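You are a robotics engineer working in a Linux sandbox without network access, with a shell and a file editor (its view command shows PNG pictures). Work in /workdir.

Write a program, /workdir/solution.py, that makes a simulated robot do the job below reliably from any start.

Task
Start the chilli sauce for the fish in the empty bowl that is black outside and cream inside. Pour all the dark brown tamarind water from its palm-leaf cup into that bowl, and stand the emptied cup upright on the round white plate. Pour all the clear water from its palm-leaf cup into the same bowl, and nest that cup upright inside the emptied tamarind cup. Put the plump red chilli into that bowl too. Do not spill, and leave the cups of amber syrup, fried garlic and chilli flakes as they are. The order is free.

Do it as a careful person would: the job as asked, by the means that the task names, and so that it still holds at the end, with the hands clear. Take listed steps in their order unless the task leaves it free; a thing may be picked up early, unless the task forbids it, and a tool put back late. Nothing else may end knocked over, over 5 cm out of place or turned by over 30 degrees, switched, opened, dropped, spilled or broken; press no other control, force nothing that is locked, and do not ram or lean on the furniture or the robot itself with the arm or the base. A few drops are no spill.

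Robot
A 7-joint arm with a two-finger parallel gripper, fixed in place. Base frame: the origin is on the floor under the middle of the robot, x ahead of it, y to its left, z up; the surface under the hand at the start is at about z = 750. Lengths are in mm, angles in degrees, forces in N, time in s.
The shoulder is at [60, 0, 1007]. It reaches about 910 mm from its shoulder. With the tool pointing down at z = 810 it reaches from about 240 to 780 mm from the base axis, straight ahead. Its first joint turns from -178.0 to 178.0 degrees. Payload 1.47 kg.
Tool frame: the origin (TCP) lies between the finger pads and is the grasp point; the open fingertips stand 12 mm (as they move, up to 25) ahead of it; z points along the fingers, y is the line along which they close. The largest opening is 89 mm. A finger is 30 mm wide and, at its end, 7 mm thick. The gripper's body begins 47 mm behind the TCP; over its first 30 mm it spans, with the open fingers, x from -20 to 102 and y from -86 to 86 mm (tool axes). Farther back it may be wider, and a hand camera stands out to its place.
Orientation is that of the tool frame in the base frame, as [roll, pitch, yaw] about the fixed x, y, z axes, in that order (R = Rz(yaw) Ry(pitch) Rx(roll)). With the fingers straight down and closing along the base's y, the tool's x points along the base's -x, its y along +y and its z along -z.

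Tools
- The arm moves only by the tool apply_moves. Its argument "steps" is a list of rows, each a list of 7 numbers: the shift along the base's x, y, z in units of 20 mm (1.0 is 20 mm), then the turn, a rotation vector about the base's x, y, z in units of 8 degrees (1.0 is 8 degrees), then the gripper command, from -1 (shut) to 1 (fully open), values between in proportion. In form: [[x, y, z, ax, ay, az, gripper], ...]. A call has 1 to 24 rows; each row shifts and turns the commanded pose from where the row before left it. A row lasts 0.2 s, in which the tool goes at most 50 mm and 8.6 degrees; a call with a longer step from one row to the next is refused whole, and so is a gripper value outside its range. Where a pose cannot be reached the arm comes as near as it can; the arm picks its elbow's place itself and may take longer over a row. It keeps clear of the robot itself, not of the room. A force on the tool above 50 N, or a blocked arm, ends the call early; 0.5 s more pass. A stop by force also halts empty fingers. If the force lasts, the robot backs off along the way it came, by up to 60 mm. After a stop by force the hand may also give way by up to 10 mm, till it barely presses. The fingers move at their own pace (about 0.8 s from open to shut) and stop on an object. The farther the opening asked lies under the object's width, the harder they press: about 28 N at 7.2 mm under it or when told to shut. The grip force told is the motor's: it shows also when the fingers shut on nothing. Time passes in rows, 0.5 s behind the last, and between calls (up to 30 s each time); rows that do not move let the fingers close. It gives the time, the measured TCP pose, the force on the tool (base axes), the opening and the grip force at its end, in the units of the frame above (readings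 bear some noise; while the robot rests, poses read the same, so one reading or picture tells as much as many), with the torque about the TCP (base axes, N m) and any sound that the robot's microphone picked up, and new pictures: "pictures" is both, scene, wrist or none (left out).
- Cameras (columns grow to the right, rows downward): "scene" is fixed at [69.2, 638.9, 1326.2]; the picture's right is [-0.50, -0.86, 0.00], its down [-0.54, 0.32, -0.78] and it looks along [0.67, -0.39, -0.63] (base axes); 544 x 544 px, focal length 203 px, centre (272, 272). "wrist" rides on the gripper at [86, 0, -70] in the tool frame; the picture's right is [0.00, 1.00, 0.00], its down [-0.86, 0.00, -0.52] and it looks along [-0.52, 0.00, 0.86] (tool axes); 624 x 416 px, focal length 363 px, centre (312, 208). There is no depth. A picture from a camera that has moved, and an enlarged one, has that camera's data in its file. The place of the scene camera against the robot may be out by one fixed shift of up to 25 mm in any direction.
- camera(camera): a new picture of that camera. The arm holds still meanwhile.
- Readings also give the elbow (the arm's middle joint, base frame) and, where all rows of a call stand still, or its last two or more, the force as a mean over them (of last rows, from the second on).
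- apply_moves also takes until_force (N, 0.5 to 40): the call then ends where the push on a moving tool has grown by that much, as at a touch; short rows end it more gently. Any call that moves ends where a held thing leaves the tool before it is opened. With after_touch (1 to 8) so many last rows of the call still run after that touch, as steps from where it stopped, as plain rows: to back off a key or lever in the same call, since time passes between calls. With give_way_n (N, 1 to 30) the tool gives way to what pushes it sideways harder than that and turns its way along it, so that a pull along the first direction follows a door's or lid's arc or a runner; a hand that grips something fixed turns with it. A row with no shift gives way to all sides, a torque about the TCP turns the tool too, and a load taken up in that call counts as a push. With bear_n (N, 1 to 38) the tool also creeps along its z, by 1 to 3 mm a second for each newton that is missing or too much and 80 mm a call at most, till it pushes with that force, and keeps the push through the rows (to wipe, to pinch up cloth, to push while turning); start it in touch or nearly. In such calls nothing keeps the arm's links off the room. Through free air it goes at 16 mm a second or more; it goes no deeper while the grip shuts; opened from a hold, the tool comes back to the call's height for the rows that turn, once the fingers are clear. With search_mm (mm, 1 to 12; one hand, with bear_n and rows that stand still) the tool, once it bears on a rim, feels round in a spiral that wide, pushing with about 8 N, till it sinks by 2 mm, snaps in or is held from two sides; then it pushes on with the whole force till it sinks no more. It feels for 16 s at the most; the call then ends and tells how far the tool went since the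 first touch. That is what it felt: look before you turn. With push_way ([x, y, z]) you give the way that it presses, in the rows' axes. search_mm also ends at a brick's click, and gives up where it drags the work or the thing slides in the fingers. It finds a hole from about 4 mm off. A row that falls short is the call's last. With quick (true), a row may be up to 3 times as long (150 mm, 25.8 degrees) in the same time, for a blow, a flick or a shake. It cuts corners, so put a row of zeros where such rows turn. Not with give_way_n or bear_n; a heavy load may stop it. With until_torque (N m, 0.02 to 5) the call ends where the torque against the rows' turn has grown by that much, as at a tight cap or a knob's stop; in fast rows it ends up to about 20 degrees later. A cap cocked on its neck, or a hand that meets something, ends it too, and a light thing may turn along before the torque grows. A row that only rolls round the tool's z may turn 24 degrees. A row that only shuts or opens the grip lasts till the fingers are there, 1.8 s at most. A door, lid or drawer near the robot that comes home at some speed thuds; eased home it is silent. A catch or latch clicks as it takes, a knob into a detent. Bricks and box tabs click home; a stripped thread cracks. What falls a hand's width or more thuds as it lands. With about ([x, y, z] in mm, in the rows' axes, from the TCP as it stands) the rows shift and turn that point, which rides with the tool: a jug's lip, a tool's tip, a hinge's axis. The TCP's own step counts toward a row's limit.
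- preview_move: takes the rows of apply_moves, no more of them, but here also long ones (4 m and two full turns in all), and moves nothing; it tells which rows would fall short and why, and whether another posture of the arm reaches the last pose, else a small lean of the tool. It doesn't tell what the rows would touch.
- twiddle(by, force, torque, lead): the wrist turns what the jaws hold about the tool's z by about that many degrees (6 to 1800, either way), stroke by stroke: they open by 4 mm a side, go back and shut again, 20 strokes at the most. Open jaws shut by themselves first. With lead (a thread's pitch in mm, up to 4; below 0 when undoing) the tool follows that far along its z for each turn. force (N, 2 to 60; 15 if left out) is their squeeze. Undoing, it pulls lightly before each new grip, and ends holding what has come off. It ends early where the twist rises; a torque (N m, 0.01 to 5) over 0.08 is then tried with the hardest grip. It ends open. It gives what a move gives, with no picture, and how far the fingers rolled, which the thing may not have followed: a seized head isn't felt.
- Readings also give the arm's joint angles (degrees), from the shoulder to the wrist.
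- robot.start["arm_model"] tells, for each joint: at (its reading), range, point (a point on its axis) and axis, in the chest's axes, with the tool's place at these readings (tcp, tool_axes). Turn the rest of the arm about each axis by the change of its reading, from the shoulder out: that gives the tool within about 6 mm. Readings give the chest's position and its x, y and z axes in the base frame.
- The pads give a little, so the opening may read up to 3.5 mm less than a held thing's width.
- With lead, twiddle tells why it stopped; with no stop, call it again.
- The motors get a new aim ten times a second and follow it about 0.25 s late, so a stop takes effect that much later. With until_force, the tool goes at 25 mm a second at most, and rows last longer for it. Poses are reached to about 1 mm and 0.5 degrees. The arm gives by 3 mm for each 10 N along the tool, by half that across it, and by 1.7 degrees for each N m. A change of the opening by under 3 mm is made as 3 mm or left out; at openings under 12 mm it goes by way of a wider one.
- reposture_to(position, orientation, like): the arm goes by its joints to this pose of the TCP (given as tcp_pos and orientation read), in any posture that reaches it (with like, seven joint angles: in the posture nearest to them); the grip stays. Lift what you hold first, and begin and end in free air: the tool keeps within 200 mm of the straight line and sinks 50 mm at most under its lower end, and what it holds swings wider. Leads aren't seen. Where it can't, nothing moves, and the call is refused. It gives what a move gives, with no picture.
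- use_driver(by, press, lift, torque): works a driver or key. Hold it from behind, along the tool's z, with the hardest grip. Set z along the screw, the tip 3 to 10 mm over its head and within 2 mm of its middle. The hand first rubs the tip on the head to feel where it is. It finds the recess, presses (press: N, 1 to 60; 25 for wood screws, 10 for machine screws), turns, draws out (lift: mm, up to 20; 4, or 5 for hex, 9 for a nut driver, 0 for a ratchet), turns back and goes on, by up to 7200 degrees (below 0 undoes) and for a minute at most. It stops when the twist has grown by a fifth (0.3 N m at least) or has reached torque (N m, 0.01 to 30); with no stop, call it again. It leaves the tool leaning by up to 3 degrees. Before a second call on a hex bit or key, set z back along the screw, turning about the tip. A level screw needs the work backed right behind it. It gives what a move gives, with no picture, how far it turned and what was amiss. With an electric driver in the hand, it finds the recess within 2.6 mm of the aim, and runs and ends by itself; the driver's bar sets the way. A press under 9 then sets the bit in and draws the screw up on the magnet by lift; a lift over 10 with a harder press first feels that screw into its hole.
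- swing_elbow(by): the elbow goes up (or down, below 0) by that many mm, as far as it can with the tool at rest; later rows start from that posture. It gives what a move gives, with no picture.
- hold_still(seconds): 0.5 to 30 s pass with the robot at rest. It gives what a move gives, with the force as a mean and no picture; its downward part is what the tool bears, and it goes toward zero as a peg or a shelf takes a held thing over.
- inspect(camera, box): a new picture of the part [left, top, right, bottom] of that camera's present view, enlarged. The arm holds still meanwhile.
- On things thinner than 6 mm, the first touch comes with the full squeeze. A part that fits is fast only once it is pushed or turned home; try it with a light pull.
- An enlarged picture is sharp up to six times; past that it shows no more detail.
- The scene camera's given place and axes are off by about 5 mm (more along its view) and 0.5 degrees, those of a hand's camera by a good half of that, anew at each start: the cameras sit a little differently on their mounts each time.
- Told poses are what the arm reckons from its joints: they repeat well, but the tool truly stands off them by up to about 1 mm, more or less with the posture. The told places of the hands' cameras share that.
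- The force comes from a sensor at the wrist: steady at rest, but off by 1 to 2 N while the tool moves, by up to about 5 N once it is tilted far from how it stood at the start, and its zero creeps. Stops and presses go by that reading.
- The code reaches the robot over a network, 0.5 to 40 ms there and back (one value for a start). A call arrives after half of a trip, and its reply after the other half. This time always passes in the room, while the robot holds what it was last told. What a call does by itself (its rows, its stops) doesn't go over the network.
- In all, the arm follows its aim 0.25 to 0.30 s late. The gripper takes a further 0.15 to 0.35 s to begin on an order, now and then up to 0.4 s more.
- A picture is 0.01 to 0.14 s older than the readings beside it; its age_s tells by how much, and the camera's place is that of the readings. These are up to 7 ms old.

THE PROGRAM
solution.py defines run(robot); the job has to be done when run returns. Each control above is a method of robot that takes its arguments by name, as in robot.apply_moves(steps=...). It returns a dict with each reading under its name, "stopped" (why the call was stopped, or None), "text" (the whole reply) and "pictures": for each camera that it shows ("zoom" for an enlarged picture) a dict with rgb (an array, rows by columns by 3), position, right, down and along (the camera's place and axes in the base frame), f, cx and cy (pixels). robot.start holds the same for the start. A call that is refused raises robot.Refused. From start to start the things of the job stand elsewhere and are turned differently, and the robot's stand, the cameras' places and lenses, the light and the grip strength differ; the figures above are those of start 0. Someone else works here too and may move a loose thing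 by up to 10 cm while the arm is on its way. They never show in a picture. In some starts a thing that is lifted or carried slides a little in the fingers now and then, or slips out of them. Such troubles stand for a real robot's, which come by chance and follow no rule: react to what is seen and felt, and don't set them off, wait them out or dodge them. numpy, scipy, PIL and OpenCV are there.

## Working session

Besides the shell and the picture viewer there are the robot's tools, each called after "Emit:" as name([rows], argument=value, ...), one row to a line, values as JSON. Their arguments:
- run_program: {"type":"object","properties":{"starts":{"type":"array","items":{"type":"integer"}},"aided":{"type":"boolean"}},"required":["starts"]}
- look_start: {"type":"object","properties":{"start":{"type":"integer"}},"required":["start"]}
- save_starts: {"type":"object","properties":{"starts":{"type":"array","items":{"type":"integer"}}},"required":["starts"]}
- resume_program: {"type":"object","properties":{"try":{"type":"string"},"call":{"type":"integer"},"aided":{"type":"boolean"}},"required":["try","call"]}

Start 0 reads:
clock: 0.0
tcp_pos: [390.5, 30.2, 1090.9]
orientation: [-179.9, 0.1, 179.9]
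contact_force: [0.0, 0.0, 0.0]
ft_torque: [0.0, 0.0, 0.0]
width: 88.8
grasp_force: 0.1
joint angles: [73.4, -46.5, -42.9, 121.1, -29.9, 95.6, -142.5]
elbow: [41.0, -189.0, 1236.9]
chest position: [-0.0, 0.0, 1006.9]
chest axes: [[1.0, -0.0002, 0.0], [0.0002, 1.0, 0.0], [0.0, 0.0, 1.0]]
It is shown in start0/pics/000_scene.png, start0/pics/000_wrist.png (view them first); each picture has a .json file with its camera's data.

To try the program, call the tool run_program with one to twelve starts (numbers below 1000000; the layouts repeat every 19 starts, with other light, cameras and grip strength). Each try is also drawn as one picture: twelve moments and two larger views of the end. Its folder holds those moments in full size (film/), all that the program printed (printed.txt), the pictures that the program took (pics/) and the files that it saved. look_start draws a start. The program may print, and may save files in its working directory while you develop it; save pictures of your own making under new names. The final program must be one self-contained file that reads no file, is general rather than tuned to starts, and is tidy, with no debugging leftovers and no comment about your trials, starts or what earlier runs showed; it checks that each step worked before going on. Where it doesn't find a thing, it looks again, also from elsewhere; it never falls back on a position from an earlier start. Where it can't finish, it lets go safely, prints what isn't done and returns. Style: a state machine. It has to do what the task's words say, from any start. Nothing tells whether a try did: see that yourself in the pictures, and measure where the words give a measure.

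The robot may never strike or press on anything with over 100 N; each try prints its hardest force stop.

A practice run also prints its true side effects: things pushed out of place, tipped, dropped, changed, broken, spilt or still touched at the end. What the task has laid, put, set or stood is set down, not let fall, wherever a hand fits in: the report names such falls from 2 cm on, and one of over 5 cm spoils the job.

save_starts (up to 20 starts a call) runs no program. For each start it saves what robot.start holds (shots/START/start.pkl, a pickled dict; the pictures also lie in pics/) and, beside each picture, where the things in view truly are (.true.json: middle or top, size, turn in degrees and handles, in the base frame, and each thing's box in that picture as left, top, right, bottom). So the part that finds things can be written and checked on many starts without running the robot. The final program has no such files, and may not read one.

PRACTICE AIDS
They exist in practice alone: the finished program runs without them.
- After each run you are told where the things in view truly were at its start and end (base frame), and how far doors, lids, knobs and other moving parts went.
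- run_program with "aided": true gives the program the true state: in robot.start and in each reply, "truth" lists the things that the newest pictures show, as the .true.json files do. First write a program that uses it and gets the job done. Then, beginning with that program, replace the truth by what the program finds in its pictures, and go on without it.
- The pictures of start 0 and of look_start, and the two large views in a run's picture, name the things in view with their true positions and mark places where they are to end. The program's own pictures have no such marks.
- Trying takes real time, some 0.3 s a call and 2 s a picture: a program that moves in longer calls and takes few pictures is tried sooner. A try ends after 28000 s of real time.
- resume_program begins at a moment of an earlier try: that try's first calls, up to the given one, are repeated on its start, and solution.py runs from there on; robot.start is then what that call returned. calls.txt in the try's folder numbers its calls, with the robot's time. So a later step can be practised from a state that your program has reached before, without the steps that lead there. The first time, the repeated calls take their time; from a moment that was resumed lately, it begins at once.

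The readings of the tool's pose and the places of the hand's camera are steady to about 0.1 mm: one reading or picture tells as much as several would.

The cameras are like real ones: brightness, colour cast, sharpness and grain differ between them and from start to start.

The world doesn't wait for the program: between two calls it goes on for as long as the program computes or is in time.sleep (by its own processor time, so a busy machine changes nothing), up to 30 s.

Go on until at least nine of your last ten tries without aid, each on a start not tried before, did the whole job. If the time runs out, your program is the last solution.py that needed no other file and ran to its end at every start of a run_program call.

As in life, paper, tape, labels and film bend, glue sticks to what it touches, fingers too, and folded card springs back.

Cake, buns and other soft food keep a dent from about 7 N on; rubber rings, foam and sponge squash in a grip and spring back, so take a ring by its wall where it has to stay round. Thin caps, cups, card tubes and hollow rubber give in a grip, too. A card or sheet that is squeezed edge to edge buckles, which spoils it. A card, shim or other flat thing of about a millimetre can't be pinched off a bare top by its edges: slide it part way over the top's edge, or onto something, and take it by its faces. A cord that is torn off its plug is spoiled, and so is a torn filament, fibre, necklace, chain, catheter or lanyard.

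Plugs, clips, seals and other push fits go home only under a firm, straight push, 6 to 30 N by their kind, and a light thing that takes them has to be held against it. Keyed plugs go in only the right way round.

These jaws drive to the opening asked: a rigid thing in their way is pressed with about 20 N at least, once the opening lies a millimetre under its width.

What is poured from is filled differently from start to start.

```bash
cd /workdir; ls -laR . | head -50; cat start0/pics/*.json; nproc; free -g; python3 -c "import cv2, scipy, numpy; print(cv2.__version__, scipy.__version__, numpy.__version__)"
```

```text
.:
total 16
drwxr-xr-x  4 agent agent 4096 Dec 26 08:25 .
drwxr-xr-x 22 root  root  4096 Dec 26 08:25 ..
drwxr-xr-x  2 agent agent 4096 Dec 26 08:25 pics
drwxr-xr-x  3 agent agent 4096 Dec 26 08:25 start0

./pics:
total 8
drwxr-xr-x 2 agent agent 4096 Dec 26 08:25 .
drwxr-xr-x 4 agent agent 4096 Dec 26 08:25 ..

./start0:
total 12
drwxr-xr-x 3 agent agent 4096 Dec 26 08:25 .
drwxr-xr-x 4 agent agent 4096 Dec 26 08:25 ..
drwxr-xr-x 2 agent agent 4096 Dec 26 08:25 pics

./start0/pics:
total 1052
drwxr-xr-x 2 agent agent   4096 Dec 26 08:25 .
drwxr-xr-x 3 agent agent   4096 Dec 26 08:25 ..
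-rw-r--r-- 1 agent agent    196 Jan  1  1970 000_scene.json
-rw-r--r-- 1 agent agent 545200 Jan  1  1970 000_scene.png
-rw-r--r-- 1 agent agent    193 Jan  1  1970 000_wrist.json
-rw-r--r-- 1 agent agent 511378 Jan  1  1970 000_wrist.png
{"position": [69.2, 638.9, 1326.2], "right": [-0.5024, -0.8646, 0.0], "down": [-0.5442, 0.3162, -0.7771], "along": [0.6719, -0.3904, -0.6294], "f": 202.8, "cx": 272.0, "cy": 272.0, "age_s": 0.029}{"position": [304.0, 31.2, 1160.9], "right": [0.002, 1.0, -0.0005], "down": [0.8537, -0.0015, 0.5207], "along": [0.5207, -0.0015, -0.8537], "f": 362.9, "cx": 312.0, "cy": 208.0, "age_s": 0.022}2
               total        used        free      shared  buff/cache   available
Mem:               3           0           3           0           0           3
Swap:              0           0           0
4.12.0 1.16.1 2.3.5
```

View /workdir/start0/pics/000_scene.png

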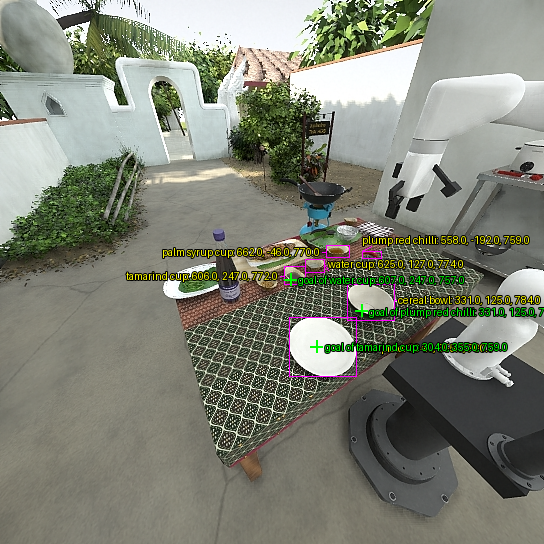

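View /workdir/start0/pics/000_wrist.png

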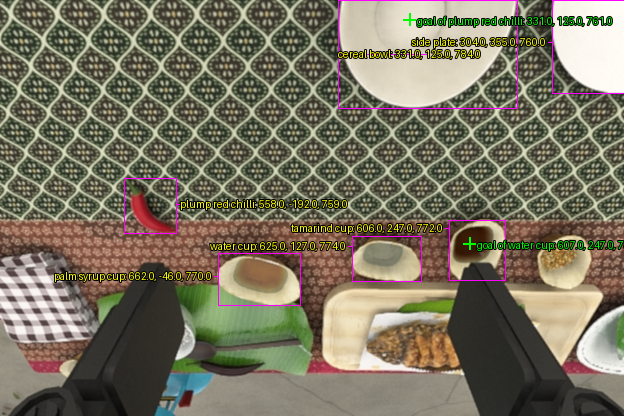

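Emit:
save_starts(starts=[0,1,2,3,4,5,6,7,8,9,10,11,12,13,14,15,16,17,18])

```text
shots/0: start.pkl, pics/000_scene.true.json, pics/000_wrist.true.json
shots/1: start.pkl, pics/000_scene.true.json, pics/000_wrist.true.json
shots/2: start.pkl, pics/000_scene.true.json, pics/000_wrist.true.json
shots/3: start.pkl, pics/000_scene.true.json, pics/000_wrist.true.json
shots/4: start.pkl, pics/000_scene.true.json, pics/000_wrist.true.json
shots/5: start.pkl, pics/000_scene.true.json, pics/000_wrist.true.json
shots/6: start.pkl, pics/000_scene.true.json, pics/000_wrist.true.json
shots/7: start.pkl, pics/000_scene.true.json, pics/000_wrist.true.json
shots/8: start.pkl, pics/000_scene.true.json, pics/000_wrist.true.json
shots/9: start.pkl, pics/000_scene.true.json, pics/000_wrist.true.json
shots/10: start.pkl, pics/000_scene.true.json, pics/000_wrist.true.json
shots/11: start.pkl, pics/000_scene.true.json, pics/000_wrist.true.json
shots/12: start.pkl, pics/000_scene.true.json, pics/000_wrist.true.json
shots/13: start.pkl, pics/000_scene.true.json, pics/000_wrist.true.json
shots/14: start.pkl, pics/000_scene.true.json, pics/000_wrist.true.json
shots/15: start.pkl, pics/000_scene.true.json, pics/000_wrist.true.json
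shots/16: start.pkl, pics/000_scene.true.json, pics/000_wrist.true.json
shots/17: start.pkl, pics/000_scene.true.json, pics/000_wrist.true.json
shots/18: start.pkl, pics/000_scene.true.json, pics/000_wrist.true.json
```

```bash
cd /workdir; ls -R shots/0; cat shots/0/pics/*.true.json; python3 -c "
import pickle
s=pickle.load(open('shots/0/start.pkl','rb'))
for k,v in s.items():
    if k=='pictures':
        for c,p in v.items(): print(c,{a:(b.shape if a=='rgb' else b) for a,b in p.items()})
    else: print(k,v)
"
```

```text
shots/0:
pics
start.pkl

shots/0/pics:
000_scene.json
000_scene.png
000_scene.true.json
000_wrist.json
000_wrist.png
000_wrist.true.json
{"time_s": 0.0, "things": [{"name": "tamarind cup", "centre": [606.0, 247.0, 772.0], "size": [104.0, 64.0, 44.0], "yaw": -175.0, "tilt": 0, "foot_top_z": [750.0, 794.0], "box": [284, 266, 305, 284]}, {"name": "cereal bowl", "centre": [331.0, 125.0, 784.0], "size": [150.0, 148.0, 68.0], "yaw": 173.0, "tilt": 0, "foot_top_z": [750.0, 818.0], "box": [347, 284, 394, 320]}, {"name": "side plate", "centre": [304.0, 355.0, 760.0], "size": [200.0, 197.0, 20.0], "yaw": 108.0, "tilt": 0, "foot_top_z": [750.0, 770.0], "box": [289, 317, 356, 376]}, {"name": "water cup", "centre": [625.0, 127.0, 774.0], "size": [96.0, 59.0, 48.0], "yaw": -103.0, "tilt": 0, "foot_top_z": [750.0, 798.0], "box": [305, 259, 324, 272]}, {"name": "plump red chilli", "centre": [558.0, -192.0, 759.0], "size": [98.0, 33.0, 19.0], "yaw": -154.0, "tilt": 0, "foot_top_z": [750.0, 769.0], "box": [362, 251, 381, 258]}, {"name": "palm syrup cup", "centre": [662.0, -46.0, 770.0], "size": [122.0, 76.0, 41.0], "yaw": -110.0, "tilt": 0, "foot_top_z": [750.0, 791.0], "box": [326, 245, 349, 257]}]}{"time_s": 0.0, "things": [{"name": "tamarind cup", "centre": [606.0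, 247.0, 772.0], "size": [104.0, 64.0, 44.0], "yaw": -175.0, "tilt": 0, "foot_top_z": [750.0, 794.0], "box": [449, 220, 505, 280]}, {"name": "cereal bowl", "centre": [331.0, 125.0, 784.0], "size": [150.0, 148.0, 68.0], "yaw": 173.0, "tilt": 0, "foot_top_z": [750.0, 818.0], "box": [338, 0, 517, 108]}, {"name": "side plate", "centre": [304.0, 355.0, 760.0], "size": [200.0, 197.0, 20.0], "yaw": 108.0, "tilt": 0, "foot_top_z": [750.0, 770.0], "box": [552, 0, 624, 93]}, {"name": "water cup", "centre": [625.0, 127.0, 774.0], "size": [96.0, 59.0, 48.0], "yaw": -103.0, "tilt": 0, "foot_top_z": [750.0, 798.0], "box": [352, 236, 421, 281]}, {"name": "plump red chilli", "centre": [558.0, -192.0, 759.0], "size": [98.0, 33.0, 19.0], "yaw": -154.0, "tilt": 0, "foot_top_z": [750.0, 769.0], "box": [124, 178, 176, 233]}, {"name": "palm syrup cup", "centre": [662.0, -46.0, 770.0], "size": [122.0, 76.0, 41.0], "yaw": -110.0, "tilt": 0, "foot_top_z": [750.0, 791.0], "box": [218, 253, 300, 305]}]}stopped None
text clock: 0.0
tcp_pos: [390.5, 30.2, 1090.9]
orientation: [-179.9, 0.1, 179.9]
contact_force: [0.0, 0.0, 0.0]
ft_torque: [0.0, 0.0, 0.0]
width: 88.8
grasp_force: 0.1
joint angles: [73.4, -46.5, -42.9, 121.1, -29.9, 95.6, -142.5]
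elbow: [41.0, -189.0, 1236.9]
chest position: [-0.0, 0.0, 1006.9]
chest axes: [[1.0, -0.0002, 0.0], [0.0002, 1.0, 0.0], [0.0, 0.0, 1.0]]
clock 0.0
tcp_pos [390.5, 30.2, 1090.9]
orientation [-179.9, 0.1, 179.9]
contact_force [0.0, 0.0, 0.0]
ft_torque [0.0, 0.0, 0.0]
width 88.8
grasp_force 0.1
joint angles [73.4, -46.5, -42.9, 121.1, -29.9, 95.6, -142.5]
elbow [41.0, -189.0, 1236.9]
chest position [-0.0, 0.0, 1006.9]
chest axes [[1.0, -0.0002, 0.0], [0.0002, 1.0, 0.0], [0.0, 0.0, 1.0]]
scene {'position': array([  69.2,  638.9, 1326.2]), 'right': array([-0.5024, -0.8646,  0.    ]), 'down': array([-0.5442,  0.3162, -0.7771]), 'along': array([ 0.6719, -0.3904, -0.6294]), 'f': 202.8, 'cx': 272.0, 'cy': 272.0, 'age_s': 0.029, 'rgb': (544, 544, 3)}
wrist {'position': array([ 304. ,   31.2, 1160.9]), 'right': array([ 2.e-03,  1.e+00, -5.e-04]), 'down': array([ 0.8537, -0.0015,  0.5207]), 'along': array([ 0.5207, -0.0015, -0.8537]), 'f': 362.9, 'cx': 312.0, 'cy': 208.0, 'age_s': 0.022, 'rgb': (416, 624, 3)}
arm_model {'at': [73.37, -46.51, -42.93, 121.08, -29.91, 95.64, -142.47], 'range': [[-175.0, 175.0], [-116.0, 118.0], [-175.0, 175.0], [-3.0, 181.0], [-175.0, 175.0], [-95.0, 178.0], [-175.0, 175.0]], 'point': [[60.0, 0.0, 0.0], [60.0, 0.0, 0.0], [-0.8, -203.7, 201.7], [41.0, -188.6, 229.5], [329.6, -15.8, 330.6], [329.6, -15.8, 330.6], [390.1, 30.3, 233.7]], 'axis': [[0.0, 0.0, 1.0], [-0.9582, 0.2862, 0.0], [-0.2076, -0.6951, 0.6883], [-0.5674, 0.6587, 0.4941], [0.7896, 0.6054, 0.0996], [-0.6083, 0.7937, -0.0023], [0.0025, -0.001, -1.0]], 'slides': [False, False, False, False, False, False, False], 'tcp': [390.5, 30.2, 83.9], 'tool_axes': [[-1.0, 0.0012, -0.0025], [0.0012, 1.0, -0.001], [0.0025, -0.001, -1.0]]}
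```

```bash
cd /workdir; cat > ov.py <<'E'
import pickle, json, numpy as np, cv2
W=[];S=[]
for i in range(19):
    s=pickle.load(open(f'shots/{i}/start.pkl','rb'))
    t={}
    for c in ('scene','wrist'):
        for th in json.load(open(f'shots/{i}/pics/000_{c}.true.json'))['things']: t[th['name']]=th
    print(i, s['tcp_pos'], s['orientation'], s['joint angles'], s['chest position'], s['pictures']['scene']['position'], s['pictures']['scene']['f'], s['pictures']['wrist']['f'])
    for k in sorted(t): print('    ',k,t[k]['centre'],t[k]['size'],t[k]['yaw'],t[k]['foot_top_z'])
    w=s['pictures']['wrist']['rgb'][:,:,::-1].copy(); cv2.putText(w,str(i),(5,25),0,1,(0,255,255),2); W.append(w)
    w=s['pictures']['scene']['rgb'][:,:,::-1].copy(); cv2.putText(w,str(i),(5,25),0,1,(0,255,255),2); S.append(w)
W.append(W[0]*0);S.append(S[0]*0)
for k in range(0,20,6):
    a=(W[k:k+6]+[W[0]*0]*6)[:6]
    cv2.imwrite(f'/tmp/w{k}.png',np.vstack([np.hstack(a[0:2]),np.hstack(a[2:4]),np.hstack(a[4:6])]))
    a=(S[k:k+6]+[S[0]*0]*6)[:6]
    cv2.imwrite(f'/tmp/s{k}.png',np.vstack([np.hstack(a[0:3]),np.hstack(a[3:6])]))
E
python3 ov.py
```

```text
0 [390.5, 30.2, 1090.9] [-179.9, 0.1, 179.9] [73.4, -46.5, -42.9, 121.1, -29.9, 95.6, -142.5] [-0.0, 0.0, 1006.9] [  69.2  638.9 1326.2] 202.8 362.9
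     cereal bowl [331.0, 125.0, 784.0] [150.0, 148.0, 68.0] 173.0 [750.0, 818.0]
     palm syrup cup [662.0, -46.0, 770.0] [122.0, 76.0, 41.0] -110.0 [750.0, 791.0]
     plump red chilli [558.0, -192.0, 759.0] [98.0, 33.0, 19.0] -154.0 [750.0, 769.0]
     side plate [304.0, 355.0, 760.0] [200.0, 197.0, 20.0] 108.0 [750.0, 770.0]
     tamarind cup [606.0, 247.0, 772.0] [104.0, 64.0, 44.0] -175.0 [750.0, 794.0]
     water cup [625.0, 127.0, 774.0] [96.0, 59.0, 48.0] -103.0 [750.0, 798.0]
1 [375.1, 379.9, 1094.2] [-180.0, 0.0, -180.0] [49.7, 3.3, 0.7, 92.1, 0.0, 84.6, -129.6] [0.1, -0.0, 1006.9] [ 397.3 -479.5 1484.4] 280.7 362.9
     cap [637.0, 521.0, 1034.0] [34.0, 34.0, 20.0] -90.0 [1024.0, 1044.0]
     cereal bowl [321.0, -62.0, 784.0] [150.0, 148.0, 68.0] -139.0 [750.0, 818.0]
     fish sauce bottle [637.0, 521.0, 895.0] [74.0, 74.0, 291.0] -90.0 [750.0, 1041.0]
     garlic cup [625.0, 370.0, 770.0] [96.0, 59.0, 41.0] 28.0 [750.0, 791.0]
     plump red chilli [592.0, -196.0, 759.0] [98.0, 33.0, 19.0] -3.0 [750.0, 769.0]
     side plate [405.0, 219.0, 760.0] [200.0, 197.0, 20.0] 116.0 [750.0, 770.0]
     tamarind cup [620.0, 214.0, 772.0] [104.0, 64.0, 44.0] 5.0 [750.0, 794.0]
     water cup [542.0, 16.0, 774.0] [96.0, 59.0, 48.0] 175.0 [750.0, 798.0]
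2 [355.1, 95.5, 1139.2] [180.0, -0.1, -180.0] [71.5, -39.7, -32.5, 115.4, -20.3, 99.1, -137.9] [0.0, 0.1, 1007.1] [  62.2  637.3 1481.7] 253.5 362.9
     cereal bowl [327.0, 159.0, 784.0] [150.0, 148.0, 68.0] 151.0 [750.0, 818.0]
     plump red chilli [558.0, -259.0, 759.0] [98.0, 33.0, 19.0] -98.0 [750.0, 769.0]
     side plate [309.0, 516.0, 760.0] [200.0, 197.0, 20.0] 42.0 [750.0, 770.0]
     tamarind cup [573.0, 274.0, 772.0] [104.0, 64.0, 44.0] 153.0 [750.0, 794.0]
     water cup [522.0, 136.0, 774.0] [96.0, 59.0, 48.0] -27.0 [750.0, 798.0]
3 [380.9, 91.5, 1126.7] [180.0, 0.1, 180.0] [71.2, -36.6, -36.1, 114.9, -20.7, 95.6, -141.2] [-0.0, 0.1, 1007.1] [  59.6  635.4 1481.5] 254.9 362.9
     cereal bowl [421.0, 3.0, 784.0] [150.0, 148.0, 68.0] -6.0 [750.0, 818.0]
     plump red chilli [326.0, -169.0, 759.0] [98.0, 33.0, 19.0] 68.0 [750.0, 769.0]
     side plate [335.0, 519.0, 760.0] [200.0, 197.0, 20.0] -149.0 [750.0, 770.0]
     tamarind cup [633.0, 312.0, 772.0] [104.0, 64.0, 44.0] -104.0 [750.0, 794.0]
     water cup [501.0, 268.0, 774.0] [96.0, 59.0, 48.0] 2.0 [750.0, 798.0]
4 [386.2, -95.0, 1119.4] [179.9, 0.0, 179.9] [-91.0, -46.5, 44.6, 114.1, 31.3, 101.1, 129.8] [-0.1, -0.1, 1007.0] [  59.6  632.6 1323.7] 196.9 362.9
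     cereal bowl [333.0, 56.0, 784.0] [150.0, 148.0, 68.0] -70.0 [750.0, 818.0]
     plump red chilli [543.0, 34.0, 759.0] [98.0, 33.0, 19.0] -108.0 [750.0, 769.0]
     side plate [391.0, 520.0, 760.0] [200.0, 197.0, 20.0] 52.0 [750.0, 770.0]
     tamarind cup [581.0, 262.0, 772.0] [104.0, 64.0, 44.0] -65.0 [750.0, 794.0]
     water cup [607.0, 150.0, 774.0] [96.0, 59.0, 48.0] 6.0 [750.0, 798.0]
5 [352.4, 400.9, 1121.4] [-180.0, 0.0, 180.0] [53.8, 4.9, 0.2, 85.7, 0.0, 89.4, -126.0] [-0.0, 0.1, 1007.2] [ 223.1 -476.1 1328.8] 279.9 362.9
     cap [637.0, 621.0, 1034.0] [34.0, 34.0, 20.0] -90.0 [1024.0, 1044.0]
     cereal bowl [424.0, 76.0, 784.0] [150.0, 148.0, 68.0] -5.0 [750.0, 818.0]
     fish sauce bottle [637.0, 621.0, 895.0] [74.0, 74.0, 291.0] -90.0 [750.0, 1041.0]
     plump red chilli [278.0, 29.0, 759.0] [98.0, 33.0, 19.0] 169.0 [750.0, 769.0]
     side plate [383.0, 495.0, 760.0] [200.0, 197.0, 20.0] -116.0 [750.0, 770.0]
     tamarind cup [621.0, 347.0, 772.0] [104.0, 64.0, 44.0] -72.0 [750.0, 794.0]
     water cup [615.0, 221.0, 774.0] [96.0, 59.0, 48.0] -169.0 [750.0, 798.0]
6 [340.8, 360.8, 1143.2] [180.0, 0.0, 180.0] [50.0, -2.2, 2.0, 90.4, 0.1, 91.8, -127.9] [0.1, -0.0, 1006.8] [  65.3  633.9 1326.1] 270.5 362.9
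     cap [637.0, 571.0, 1034.0] [34.0, 34.0, 20.0] -90.0 [1024.0, 1044.0]
     cereal bowl [340.0, 131.0, 784.0] [150.0, 148.0, 68.0] -92.0 [750.0, 818.0]
     plump red chilli [373.0, -328.0, 759.0] [98.0, 33.0, 19.0] 151.0 [750.0, 769.0]
     side plate [309.0, 350.0, 760.0] [200.0, 197.0, 20.0] -1.0 [750.0, 770.0]
     tamarind cup [583.0, 277.0, 772.0] [104.0, 64.0, 44.0] 5.0 [750.0, 794.0]
     water cup [531.0, -57.0, 774.0] [96.0, 59.0, 48.0] 87.0 [750.0, 798.0]
7 [434.8, 206.1, 1092.8] [180.0, 0.0, 179.9] [52.8, -10.5, -21.4, 106.7, -3.9, 83.1, -147.6] [0.1, -0.1, 1007.0] [ 395.7  638.8 1477.2] 235.1 362.9
     cereal bowl [457.0, 150.0, 784.0] [150.0, 148.0, 68.0] -71.0 [750.0, 818.0]
     palm syrup cup [662.0, 54.0, 770.0] [122.0, 76.0, 41.0] -110.0 [750.0, 791.0]
     plump red chilli [561.0, -148.0, 759.0] [98.0, 33.0, 19.0] -118.0 [750.0, 769.0]
     side plate [408.0, 607.0, 760.0] [200.0, 197.0, 20.0] -106.0 [750.0, 770.0]
     tamarind cup [466.0, 355.0, 772.0] [104.0, 64.0, 44.0] -86.0 [750.0, 794.0]
     water cup [618.0, 197.0, 774.0] [96.0, 59.0, 48.0] -122.0 [750.0, 798.0]
8 [407.1, 249.4, 1174.8] [180.0, 0.0, -180.0] [36.1, -6.2, -0.3, 89.4, 0.0, 96.8, -144.2] [-0.0, 0.1, 1007.1] [  52.3 -626.3 1488.5] 245.3 362.9
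     cap [637.0, 571.0, 1034.0] [34.0, 34.0, 20.0] -90.0 [1024.0, 1044.0]
     cereal bowl [273.0, -92.0, 784.0] [150.0, 148.0, 68.0] 97.0 [750.0, 818.0]
     plump red chilli [395.0, -233.0, 759.0] [98.0, 33.0, 19.0] 138.0 [750.0, 769.0]
     side plate [359.0, 317.0, 760.0] [200.0, 197.0, 20.0] -43.0 [750.0, 770.0]
     tamarind cup [582.0, 274.0, 772.0] [104.0, 64.0, 44.0] 2.0 [750.0, 794.0]
     water cup [605.0, 148.0, 774.0] [96.0, 59.0, 48.0] 16.0 [750.0, 798.0]
9 [336.4, -202.3, 1148.4] [180.0, 0.0, 180.0] [-35.7, -23.8, -0.3, 110.2, -0.1, 93.6, 143.9] [-0.1, 0.0, 1007.1] [  55.6  629.2 1485.4] 208.1 362.9
     cereal bowl [473.0, -12.0, 784.0] [150.0, 148.0, 68.0] -148.0 [750.0, 818.0]
     plump red chilli [420.0, -189.0, 759.0] [98.0, 33.0, 19.0] -58.0 [750.0, 769.0]
     side plate [382.0, 294.0, 760.0] [200.0, 197.0, 20.0] -132.0 [750.0, 770.0]
     tamarind cup [655.0, 228.0, 772.0] [104.0, 64.0, 44.0] -20.0 [750.0, 794.0]
     water cup [630.0, 112.0, 774.0] [96.0, 59.0, 48.0] -104.0 [750.0, 798.0]
10 [380.5, -105.1, 1172.1] [180.0, 0.0, 180.0] [-92.3, -41.0, 42.5, 103.8, 27.6, 106.9, 130.9] [-0.0, -0.2, 1006.8] [  55.2  631.3 1483.2] 217.3 362.9
     cereal bowl [480.0, 220.0, 784.0] [150.0, 148.0, 68.0] -58.0 [750.0, 818.0]
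     plump red chilli [393.0, -82.0, 759.0] [98.0, 33.0, 19.0] -31.0 [750.0, 769.0]
     side plate [378.0, 468.0, 760.0] [200.0, 197.0, 20.0] 159.0 [750.0, 770.0]
     tamarind cup [683.0, 312.0, 772.0] [104.0, 64.0, 44.0] -104.0 [750.0, 794.0]
     water cup [668.0, 181.0, 774.0] [96.0, 59.0, 48.0] -53.0 [750.0, 798.0]
11 [156.4, 338.0, 1114.0] [180.0, 0.0, 180.0] [72.8, -23.7, 0.9, 115.9, 0.4, 87.8, -106.4] [-0.0, -0.2, 1007.0] [ 394.2  494.7 1476.7] 207.7 362.9
     cereal bowl [345.0, 179.0, 784.0] [150.0, 148.0, 68.0] -176.0 [750.0, 818.0]
     plump red chilli [346.0, -114.0, 759.0] [98.0, 33.0, 19.0] 15.0 [750.0, 769.0]
     side plate [473.0, 538.0, 760.0] [200.0, 197.0, 20.0] 92.0 [750.0, 770.0]
     tamarind cup [622.0, 344.0, 772.0] [104.0, 64.0, 44.0] -124.0 [750.0, 794.0]
     water cup [597.0, 61.0, 774.0] [96.0, 59.0, 48.0] 86.0 [750.0, 798.0]
12 [243.4, 275.2, 1089.0] [-179.9, 0.0, 180.0] [56.3, -28.4, 0.1, 123.6, 0.0, 84.8, -123.7] [-0.2, -0.1, 1007.0] [ 399.   637.2 1478.6] 245.4 362.9
     cereal bowl [475.0, 123.0, 784.0] [150.0, 148.0, 68.0] 169.0 [750.0, 818.0]
     plump red chilli [455.0, -258.0, 759.0] [98.0, 33.0, 19.0] 130.0 [750.0, 769.0]
     side plate [467.0, 421.0, 760.0] [200.0, 197.0, 20.0] -146.0 [750.0, 770.0]
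     tamarind cup [683.0, 362.0, 772.0] [104.0, 64.0, 44.0] -104.0 [750.0, 794.0]
     water cup [675.0, 228.0, 774.0] [96.0, 59.0, 48.0] 116.0 [750.0, 798.0]
13 [368.1, 134.1, 1106.0] [-179.9, 0.0, 179.9] [66.8, -32.9, -30.3, 119.1, -16.0, 90.1, -139.3] [0.1, 0.0, 1007.1] [  65.8  637.5 1323.9] 205.9 362.9
     cereal bowl [433.0, 134.0, 784.0] [150.0, 148.0, 68.0] -91.0 [750.0, 818.0]
     plump red chilli [392.0, -138.0, 759.0] [98.0, 33.0, 19.0] 166.0 [750.0, 769.0]
     side plate [306.0, 334.0, 760.0] [200.0, 197.0, 20.0] 86.0 [750.0, 770.0]
     tamarind cup [512.0, 340.0, 772.0] [104.0, 64.0, 44.0] -90.0 [750.0, 794.0]
     water cup [549.0, -58.0, 774.0] [96.0, 59.0, 48.0] -105.0 [750.0, 798.0]
14 [390.1, -28.0, 1125.0] [179.9, 0.0, 179.9] [-80.2, -48.2, 43.2, 114.1, 31.6, 103.0, 139.8] [-0.1, -0.1, 1006.9] [  68.   491.7 1323.6] 216.6 362.9
     cereal bowl [378.0, 112.0, 784.0] [150.0, 148.0, 68.0] -16.0 [750.0, 818.0]
     plump red chilli [590.0, -156.0, 759.0] [98.0, 33.0, 19.0] 123.0 [750.0, 769.0]
     side plate [376.0, 445.0, 760.0] [200.0, 197.0, 20.0] -143.0 [750.0, 770.0]
     tamarind cup [597.0, 355.0, 772.0] [104.0, 64.0, 44.0] 175.0 [750.0, 794.0]
     water cup [573.0, 226.0, 774.0] [96.0, 59.0, 48.0] -66.0 [750.0, 798.0]
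15 [367.1, 118.4, 1108.8] [-179.9, -0.1, 180.0] [69.7, -35.9, -32.8, 119.2, -18.6, 92.2, -138.6] [0.0, 0.0, 1007.0] [  65.9  635.6 1325.3] 230.1 362.9
     cereal bowl [479.0, 3.0, 784.0] [150.0, 148.0, 68.0] 106.0 [750.0, 818.0]
     plump red chilli [314.0, -289.0, 759.0] [98.0, 33.0, 19.0] -107.0 [750.0, 769.0]
     side plate [311.0, 399.0, 760.0] [200.0, 197.0, 20.0] 117.0 [750.0, 770.0]
     tamarind cup [633.0, 312.0, 772.0] [104.0, 64.0, 44.0] -104.0 [750.0, 794.0]
     water cup [496.0, 272.0, 774.0] [96.0, 59.0, 48.0] -84.0 [750.0, 798.0]
16 [398.4, -100.6, 1113.2] [180.0, 0.0, 179.9] [-91.5, -44.4, 46.7, 113.5, 31.0, 98.9, 131.1] [0.1, 0.0, 1007.0] [  70.1  491.4 1325.8] 212.2 362.9
     cereal bowl [449.0, 13.0, 784.0] [150.0, 148.0, 68.0] 94.0 [750.0, 818.0]
     plump red chilli [554.0, -182.0, 759.0] [98.0, 33.0, 19.0] -130.0 [750.0, 769.0]
     side plate [492.0, 531.0, 760.0] [200.0, 197.0, 20.0] 98.0 [750.0, 770.0]
     tamarind cup [459.0, 210.0, 772.0] [104.0, 64.0, 44.0] -173.0 [750.0, 794.0]
     water cup [608.0, 141.0, 774.0] [96.0, 59.0, 48.0] -175.0 [750.0, 798.0]
17 [388.4, 49.2, 1176.4] [-180.0, 0.0, 180.0] [68.8, -34.7, -37.0, 104.4, -20.6, 103.7, -148.0] [-0.1, 0.0, 1006.9] [ 231.6 -483.3 1484. ] 248.1 362.9
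     cereal bowl [441.0, -83.0, 784.0] [150.0, 148.0, 68.0] 102.0 [750.0, 818.0]
     plump red chilli [278.0, -183.0, 759.0] [98.0, 33.0, 19.0] -49.0 [750.0, 769.0]
     side plate [396.0, 482.0, 760.0] [200.0, 197.0, 20.0] -112.0 [750.0, 770.0]
     tamarind cup [575.0, 254.0, 772.0] [104.0, 64.0, 44.0] -170.0 [750.0, 794.0]
     water cup [621.0, 146.0, 774.0] [96.0, 59.0, 48.0] 172.0 [750.0, 798.0]
18 [297.2, 119.4, 1176.0] [180.0, 0.0, 179.9] [64.2, -39.9, -20.1, 113.2, -13.2, 104.6, -134.8] [-0.2, 0.1, 1006.9] [  55.1  484.5 1480.7] 209.9 362.9
     cereal bowl [366.0, 140.0, 784.0] [150.0, 148.0, 68.0] -21.0 [750.0, 818.0]
     plump red chilli [393.0, -260.0, 759.0] [98.0, 33.0, 19.0] -113.0 [750.0, 769.0]
     side plate [317.0, 390.0, 760.0] [200.0, 197.0, 20.0] -117.0 [750.0, 770.0]
     tamarind cup [501.0, 391.0, 772.0] [104.0, 64.0, 44.0] 87.0 [750.0, 794.0]
     water cup [593.0, 201.0, 774.0] [96.0, 59.0, 48.0] -35.0 [750.0, 798.0]
```

View /tmp/w0.png

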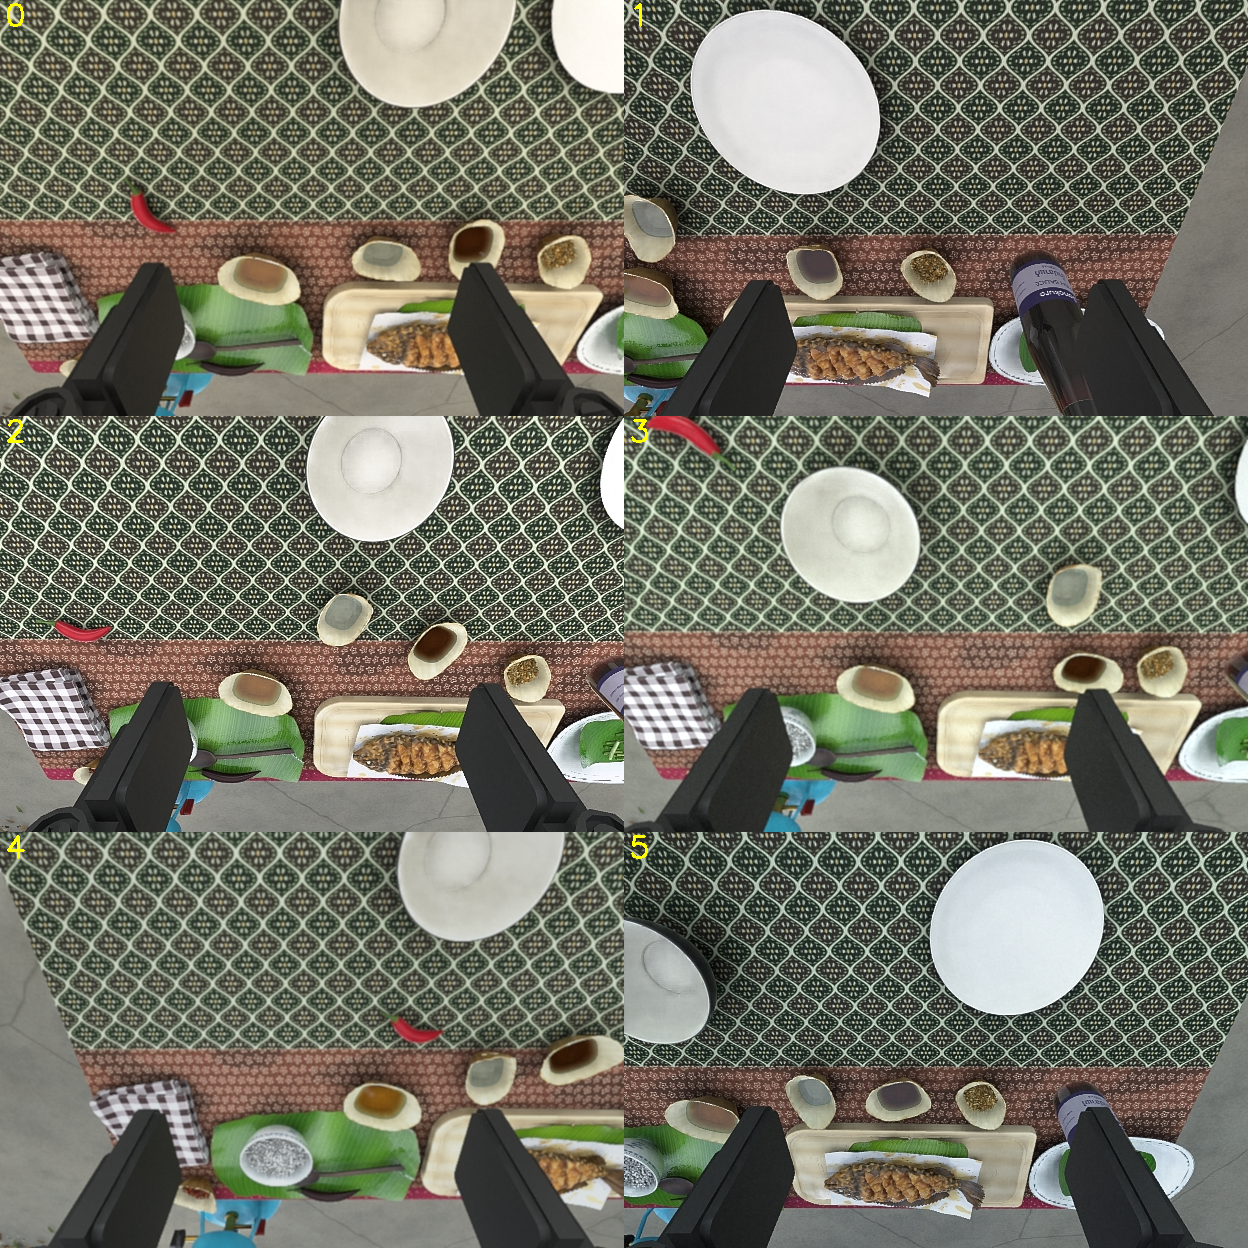

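View /tmp/s0.png

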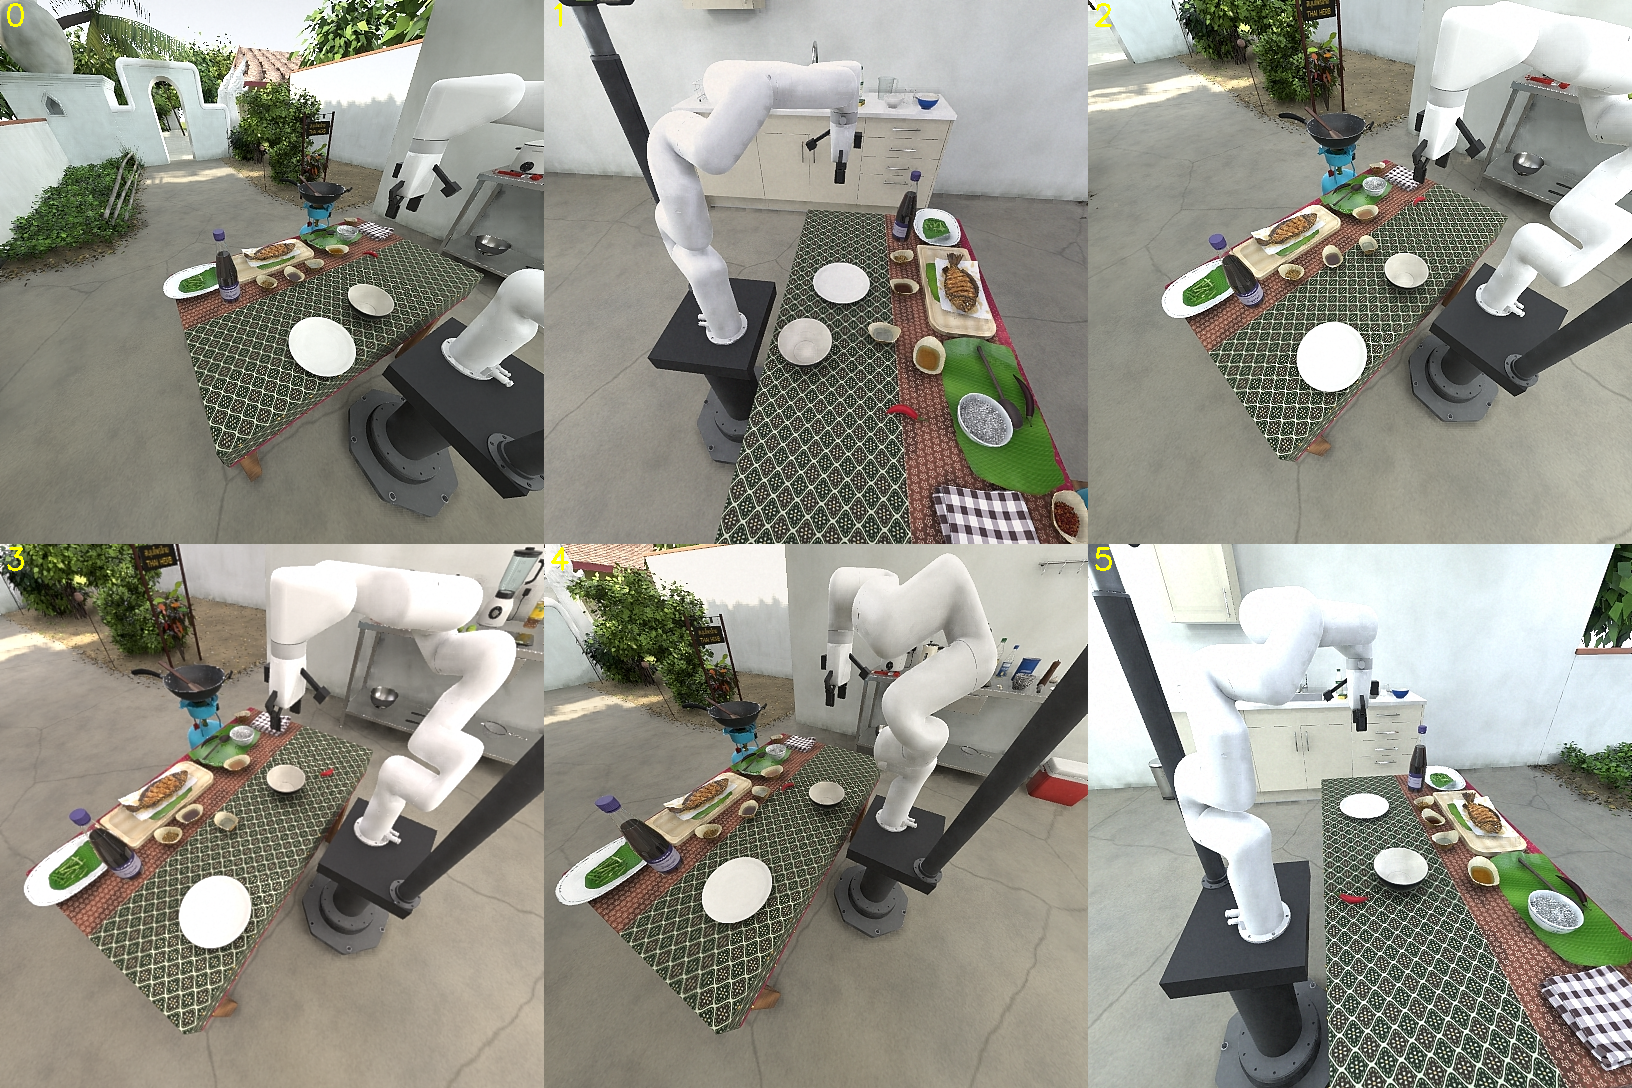

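View /tmp/w6.png

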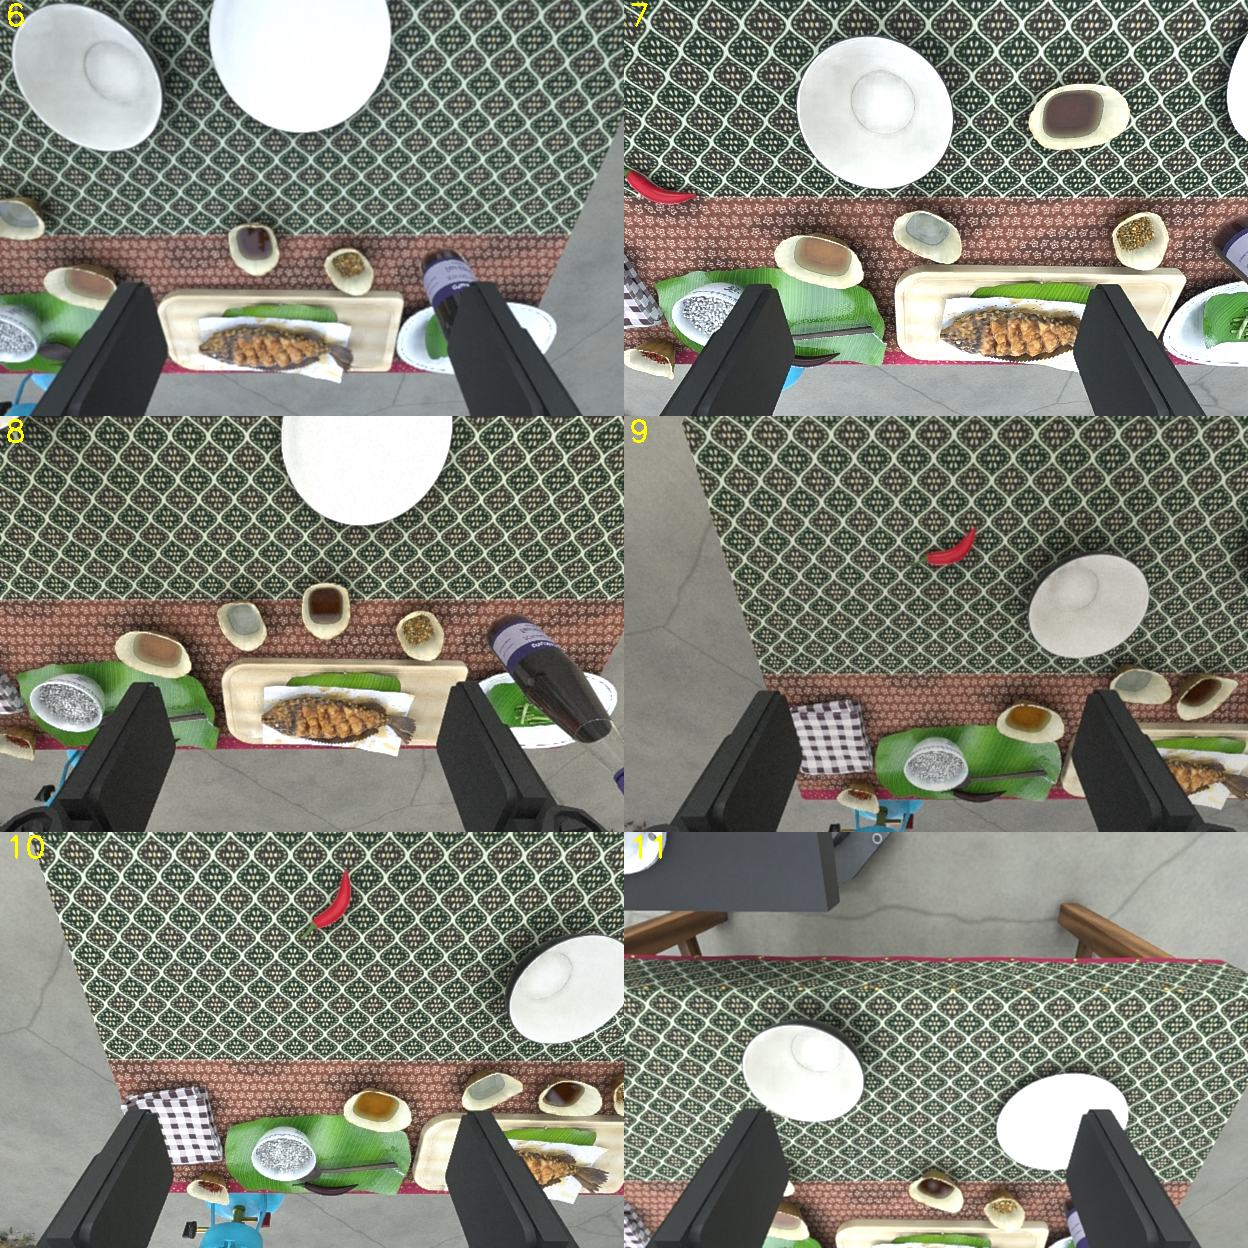

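View /tmp/w12.png

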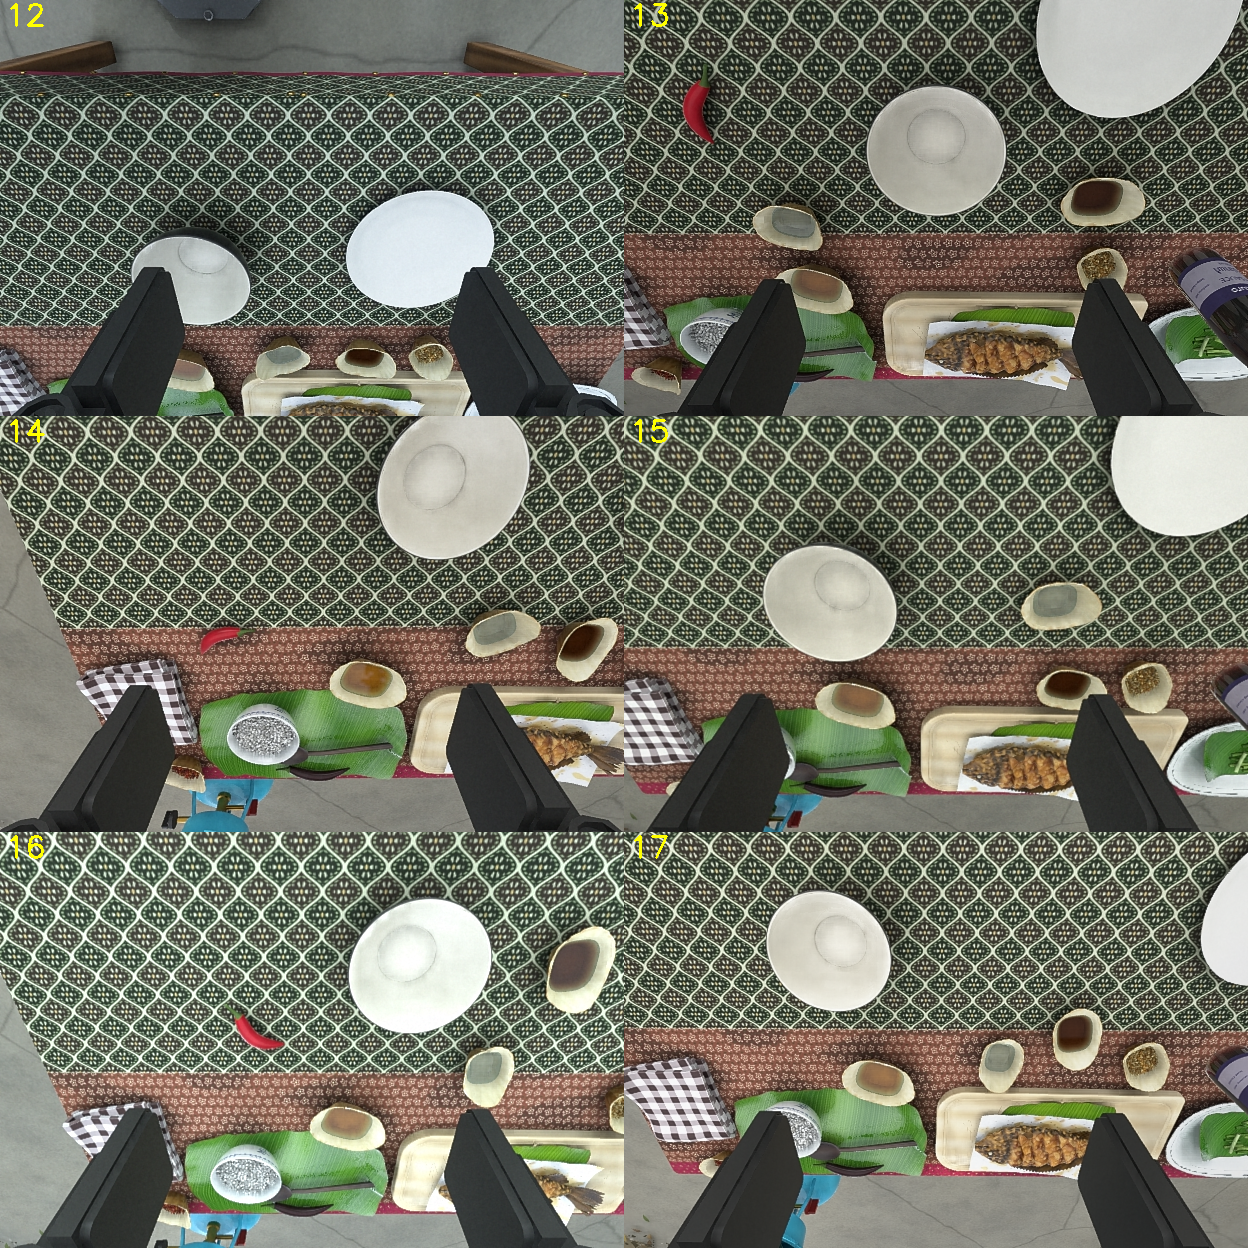

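```bash
mkdir -p /workdir/dev; cd /workdir; cat > dev/base.py <<'E'
import numpy as np, cv2, pickle
from scipy.spatial.transform import Rotation as Rot
CAM = np.array([86., 0, -70])
def rz(a): return Rot.from_euler('z', a, degrees=True).as_matrix()
def ry(a): return Rot.from_euler('y', a, degrees=True).as_matrix()
def rx(a): return Rot.from_euler('x', a, degrees=True).as_matrix()
DOWN = np.diag([-1., 1, -1])
def tool(yaw, pitch=0):
    return rz(yaw) @ ry(pitch) @ DOWN
class Arm:
    def __init__(s, robot):
        s.r = robot; s.last = robot.start; s.g = s.last['width'] / 44.5 - 1; s.g=min(s.g,1)
        if s.g>0.98: s.g=1
    @property
    def p(s): return np.array(s.last['tcp_pos'], float)
    @property
    def R(s): return Rot.from_euler('xyz', s.last['orientation'], degrees=True).as_matrix()
    def rows(s, poses, p0=None, R0=None):
        p0 = s.p if p0 is None else p0; R0 = s.R if R0 is None else R0
        out = []
        for p, R in poses:
            out.append([*((p - p0) / 20), *(Rot.from_matrix(R @ R0.T).as_rotvec(degrees=True) / 8), s.g]); p0, R0 = p, R
        return [[float(v) for v in r] for r in out]
    def go(s, p, R=None, v=40, w=8, **k):
        p = np.array(p, float); R = s.R if R is None else R
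        p0, R0 = s.p, s.R
        rv = Rot.from_matrix(R @ R0.T).as_rotvec(degrees=True)
        n = max(1, int(np.ceil(max(np.linalg.norm(p - p0) / v, np.linalg.norm(rv) / w))))
        return s.path([(p0 + (p - p0) * t, Rot.from_rotvec(rv * t, degrees=True).as_matrix() @ R0) for t in np.arange(1, n + 1) / n], **k)
    def path(s, poses, **k):
        rows = s.rows(poses)
        for i in range(0, len(rows), 24):
            s.last = s.r.apply_moves(steps=rows[i:i + 24], **k)
            if s.last['stopped']: print('STOP', s.last['stopped']); break
        e = np.linalg.norm(s.p - poses[-1][0])
        if e > 2: print('  err', e.round(1), s.p, poses[-1][0])
        return s.last
    def grip(s, w):
        s.g = float(np.clip(w / 44.5 - 1, -1, 1))
        s.last = s.r.apply_moves(steps=[[0, 0, 0, 0, 0, 0, s.g]])
        return s.last
    def pic(s, cam='wrist'):
        r = s.r.camera(camera=cam)
        return r['pictures'][cam]
E
cat > dev/e1.py <<'E'
def run(robot):
    a = Arm(robot)
    T = {t['name']: t for t in robot.start['truth']['things']} if isinstance(robot.start['truth'], dict) else {t['name']: t for t in robot.start['truth']}
    print(robot.start['truth'])
    out = []
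    for name in ('tamarind cup', 'water cup'):
        c = np.array(T[name]['centre'])
        for yaw, pitch, d in [(0, 31, 200), (0, 0, 200), (45, 0, 200), (90, 0, 200), (-45, 0, 200), (-90, 0, 200), (0, -30, 230), (60, -30, 230), (-60, -30, 230)]:
            R = tool(yaw, pitch)
            ax = R @ np.array([-0.35, 0, 0.937]) if pitch==31 else R @ np.array([-0.4, 0, 0.917])
            p = c - ax * d - R @ CAM
            a.go(np.r_[a.p[:2], max(a.p[2], 900)])
            a.go(np.r_[p[:2], 900], R)
            r = a.go(p, R)
            print(name, yaw, pitch, p.round(), r['joint angles'])
            out.append((name, yaw, pitch, a.pic()))
    print(r['text'])
    pickle.dump((T, out), open('views.pkl', 'wb'))
E
cat dev/base.py dev/e1.py > solution.py
```

```text
(no output)
```

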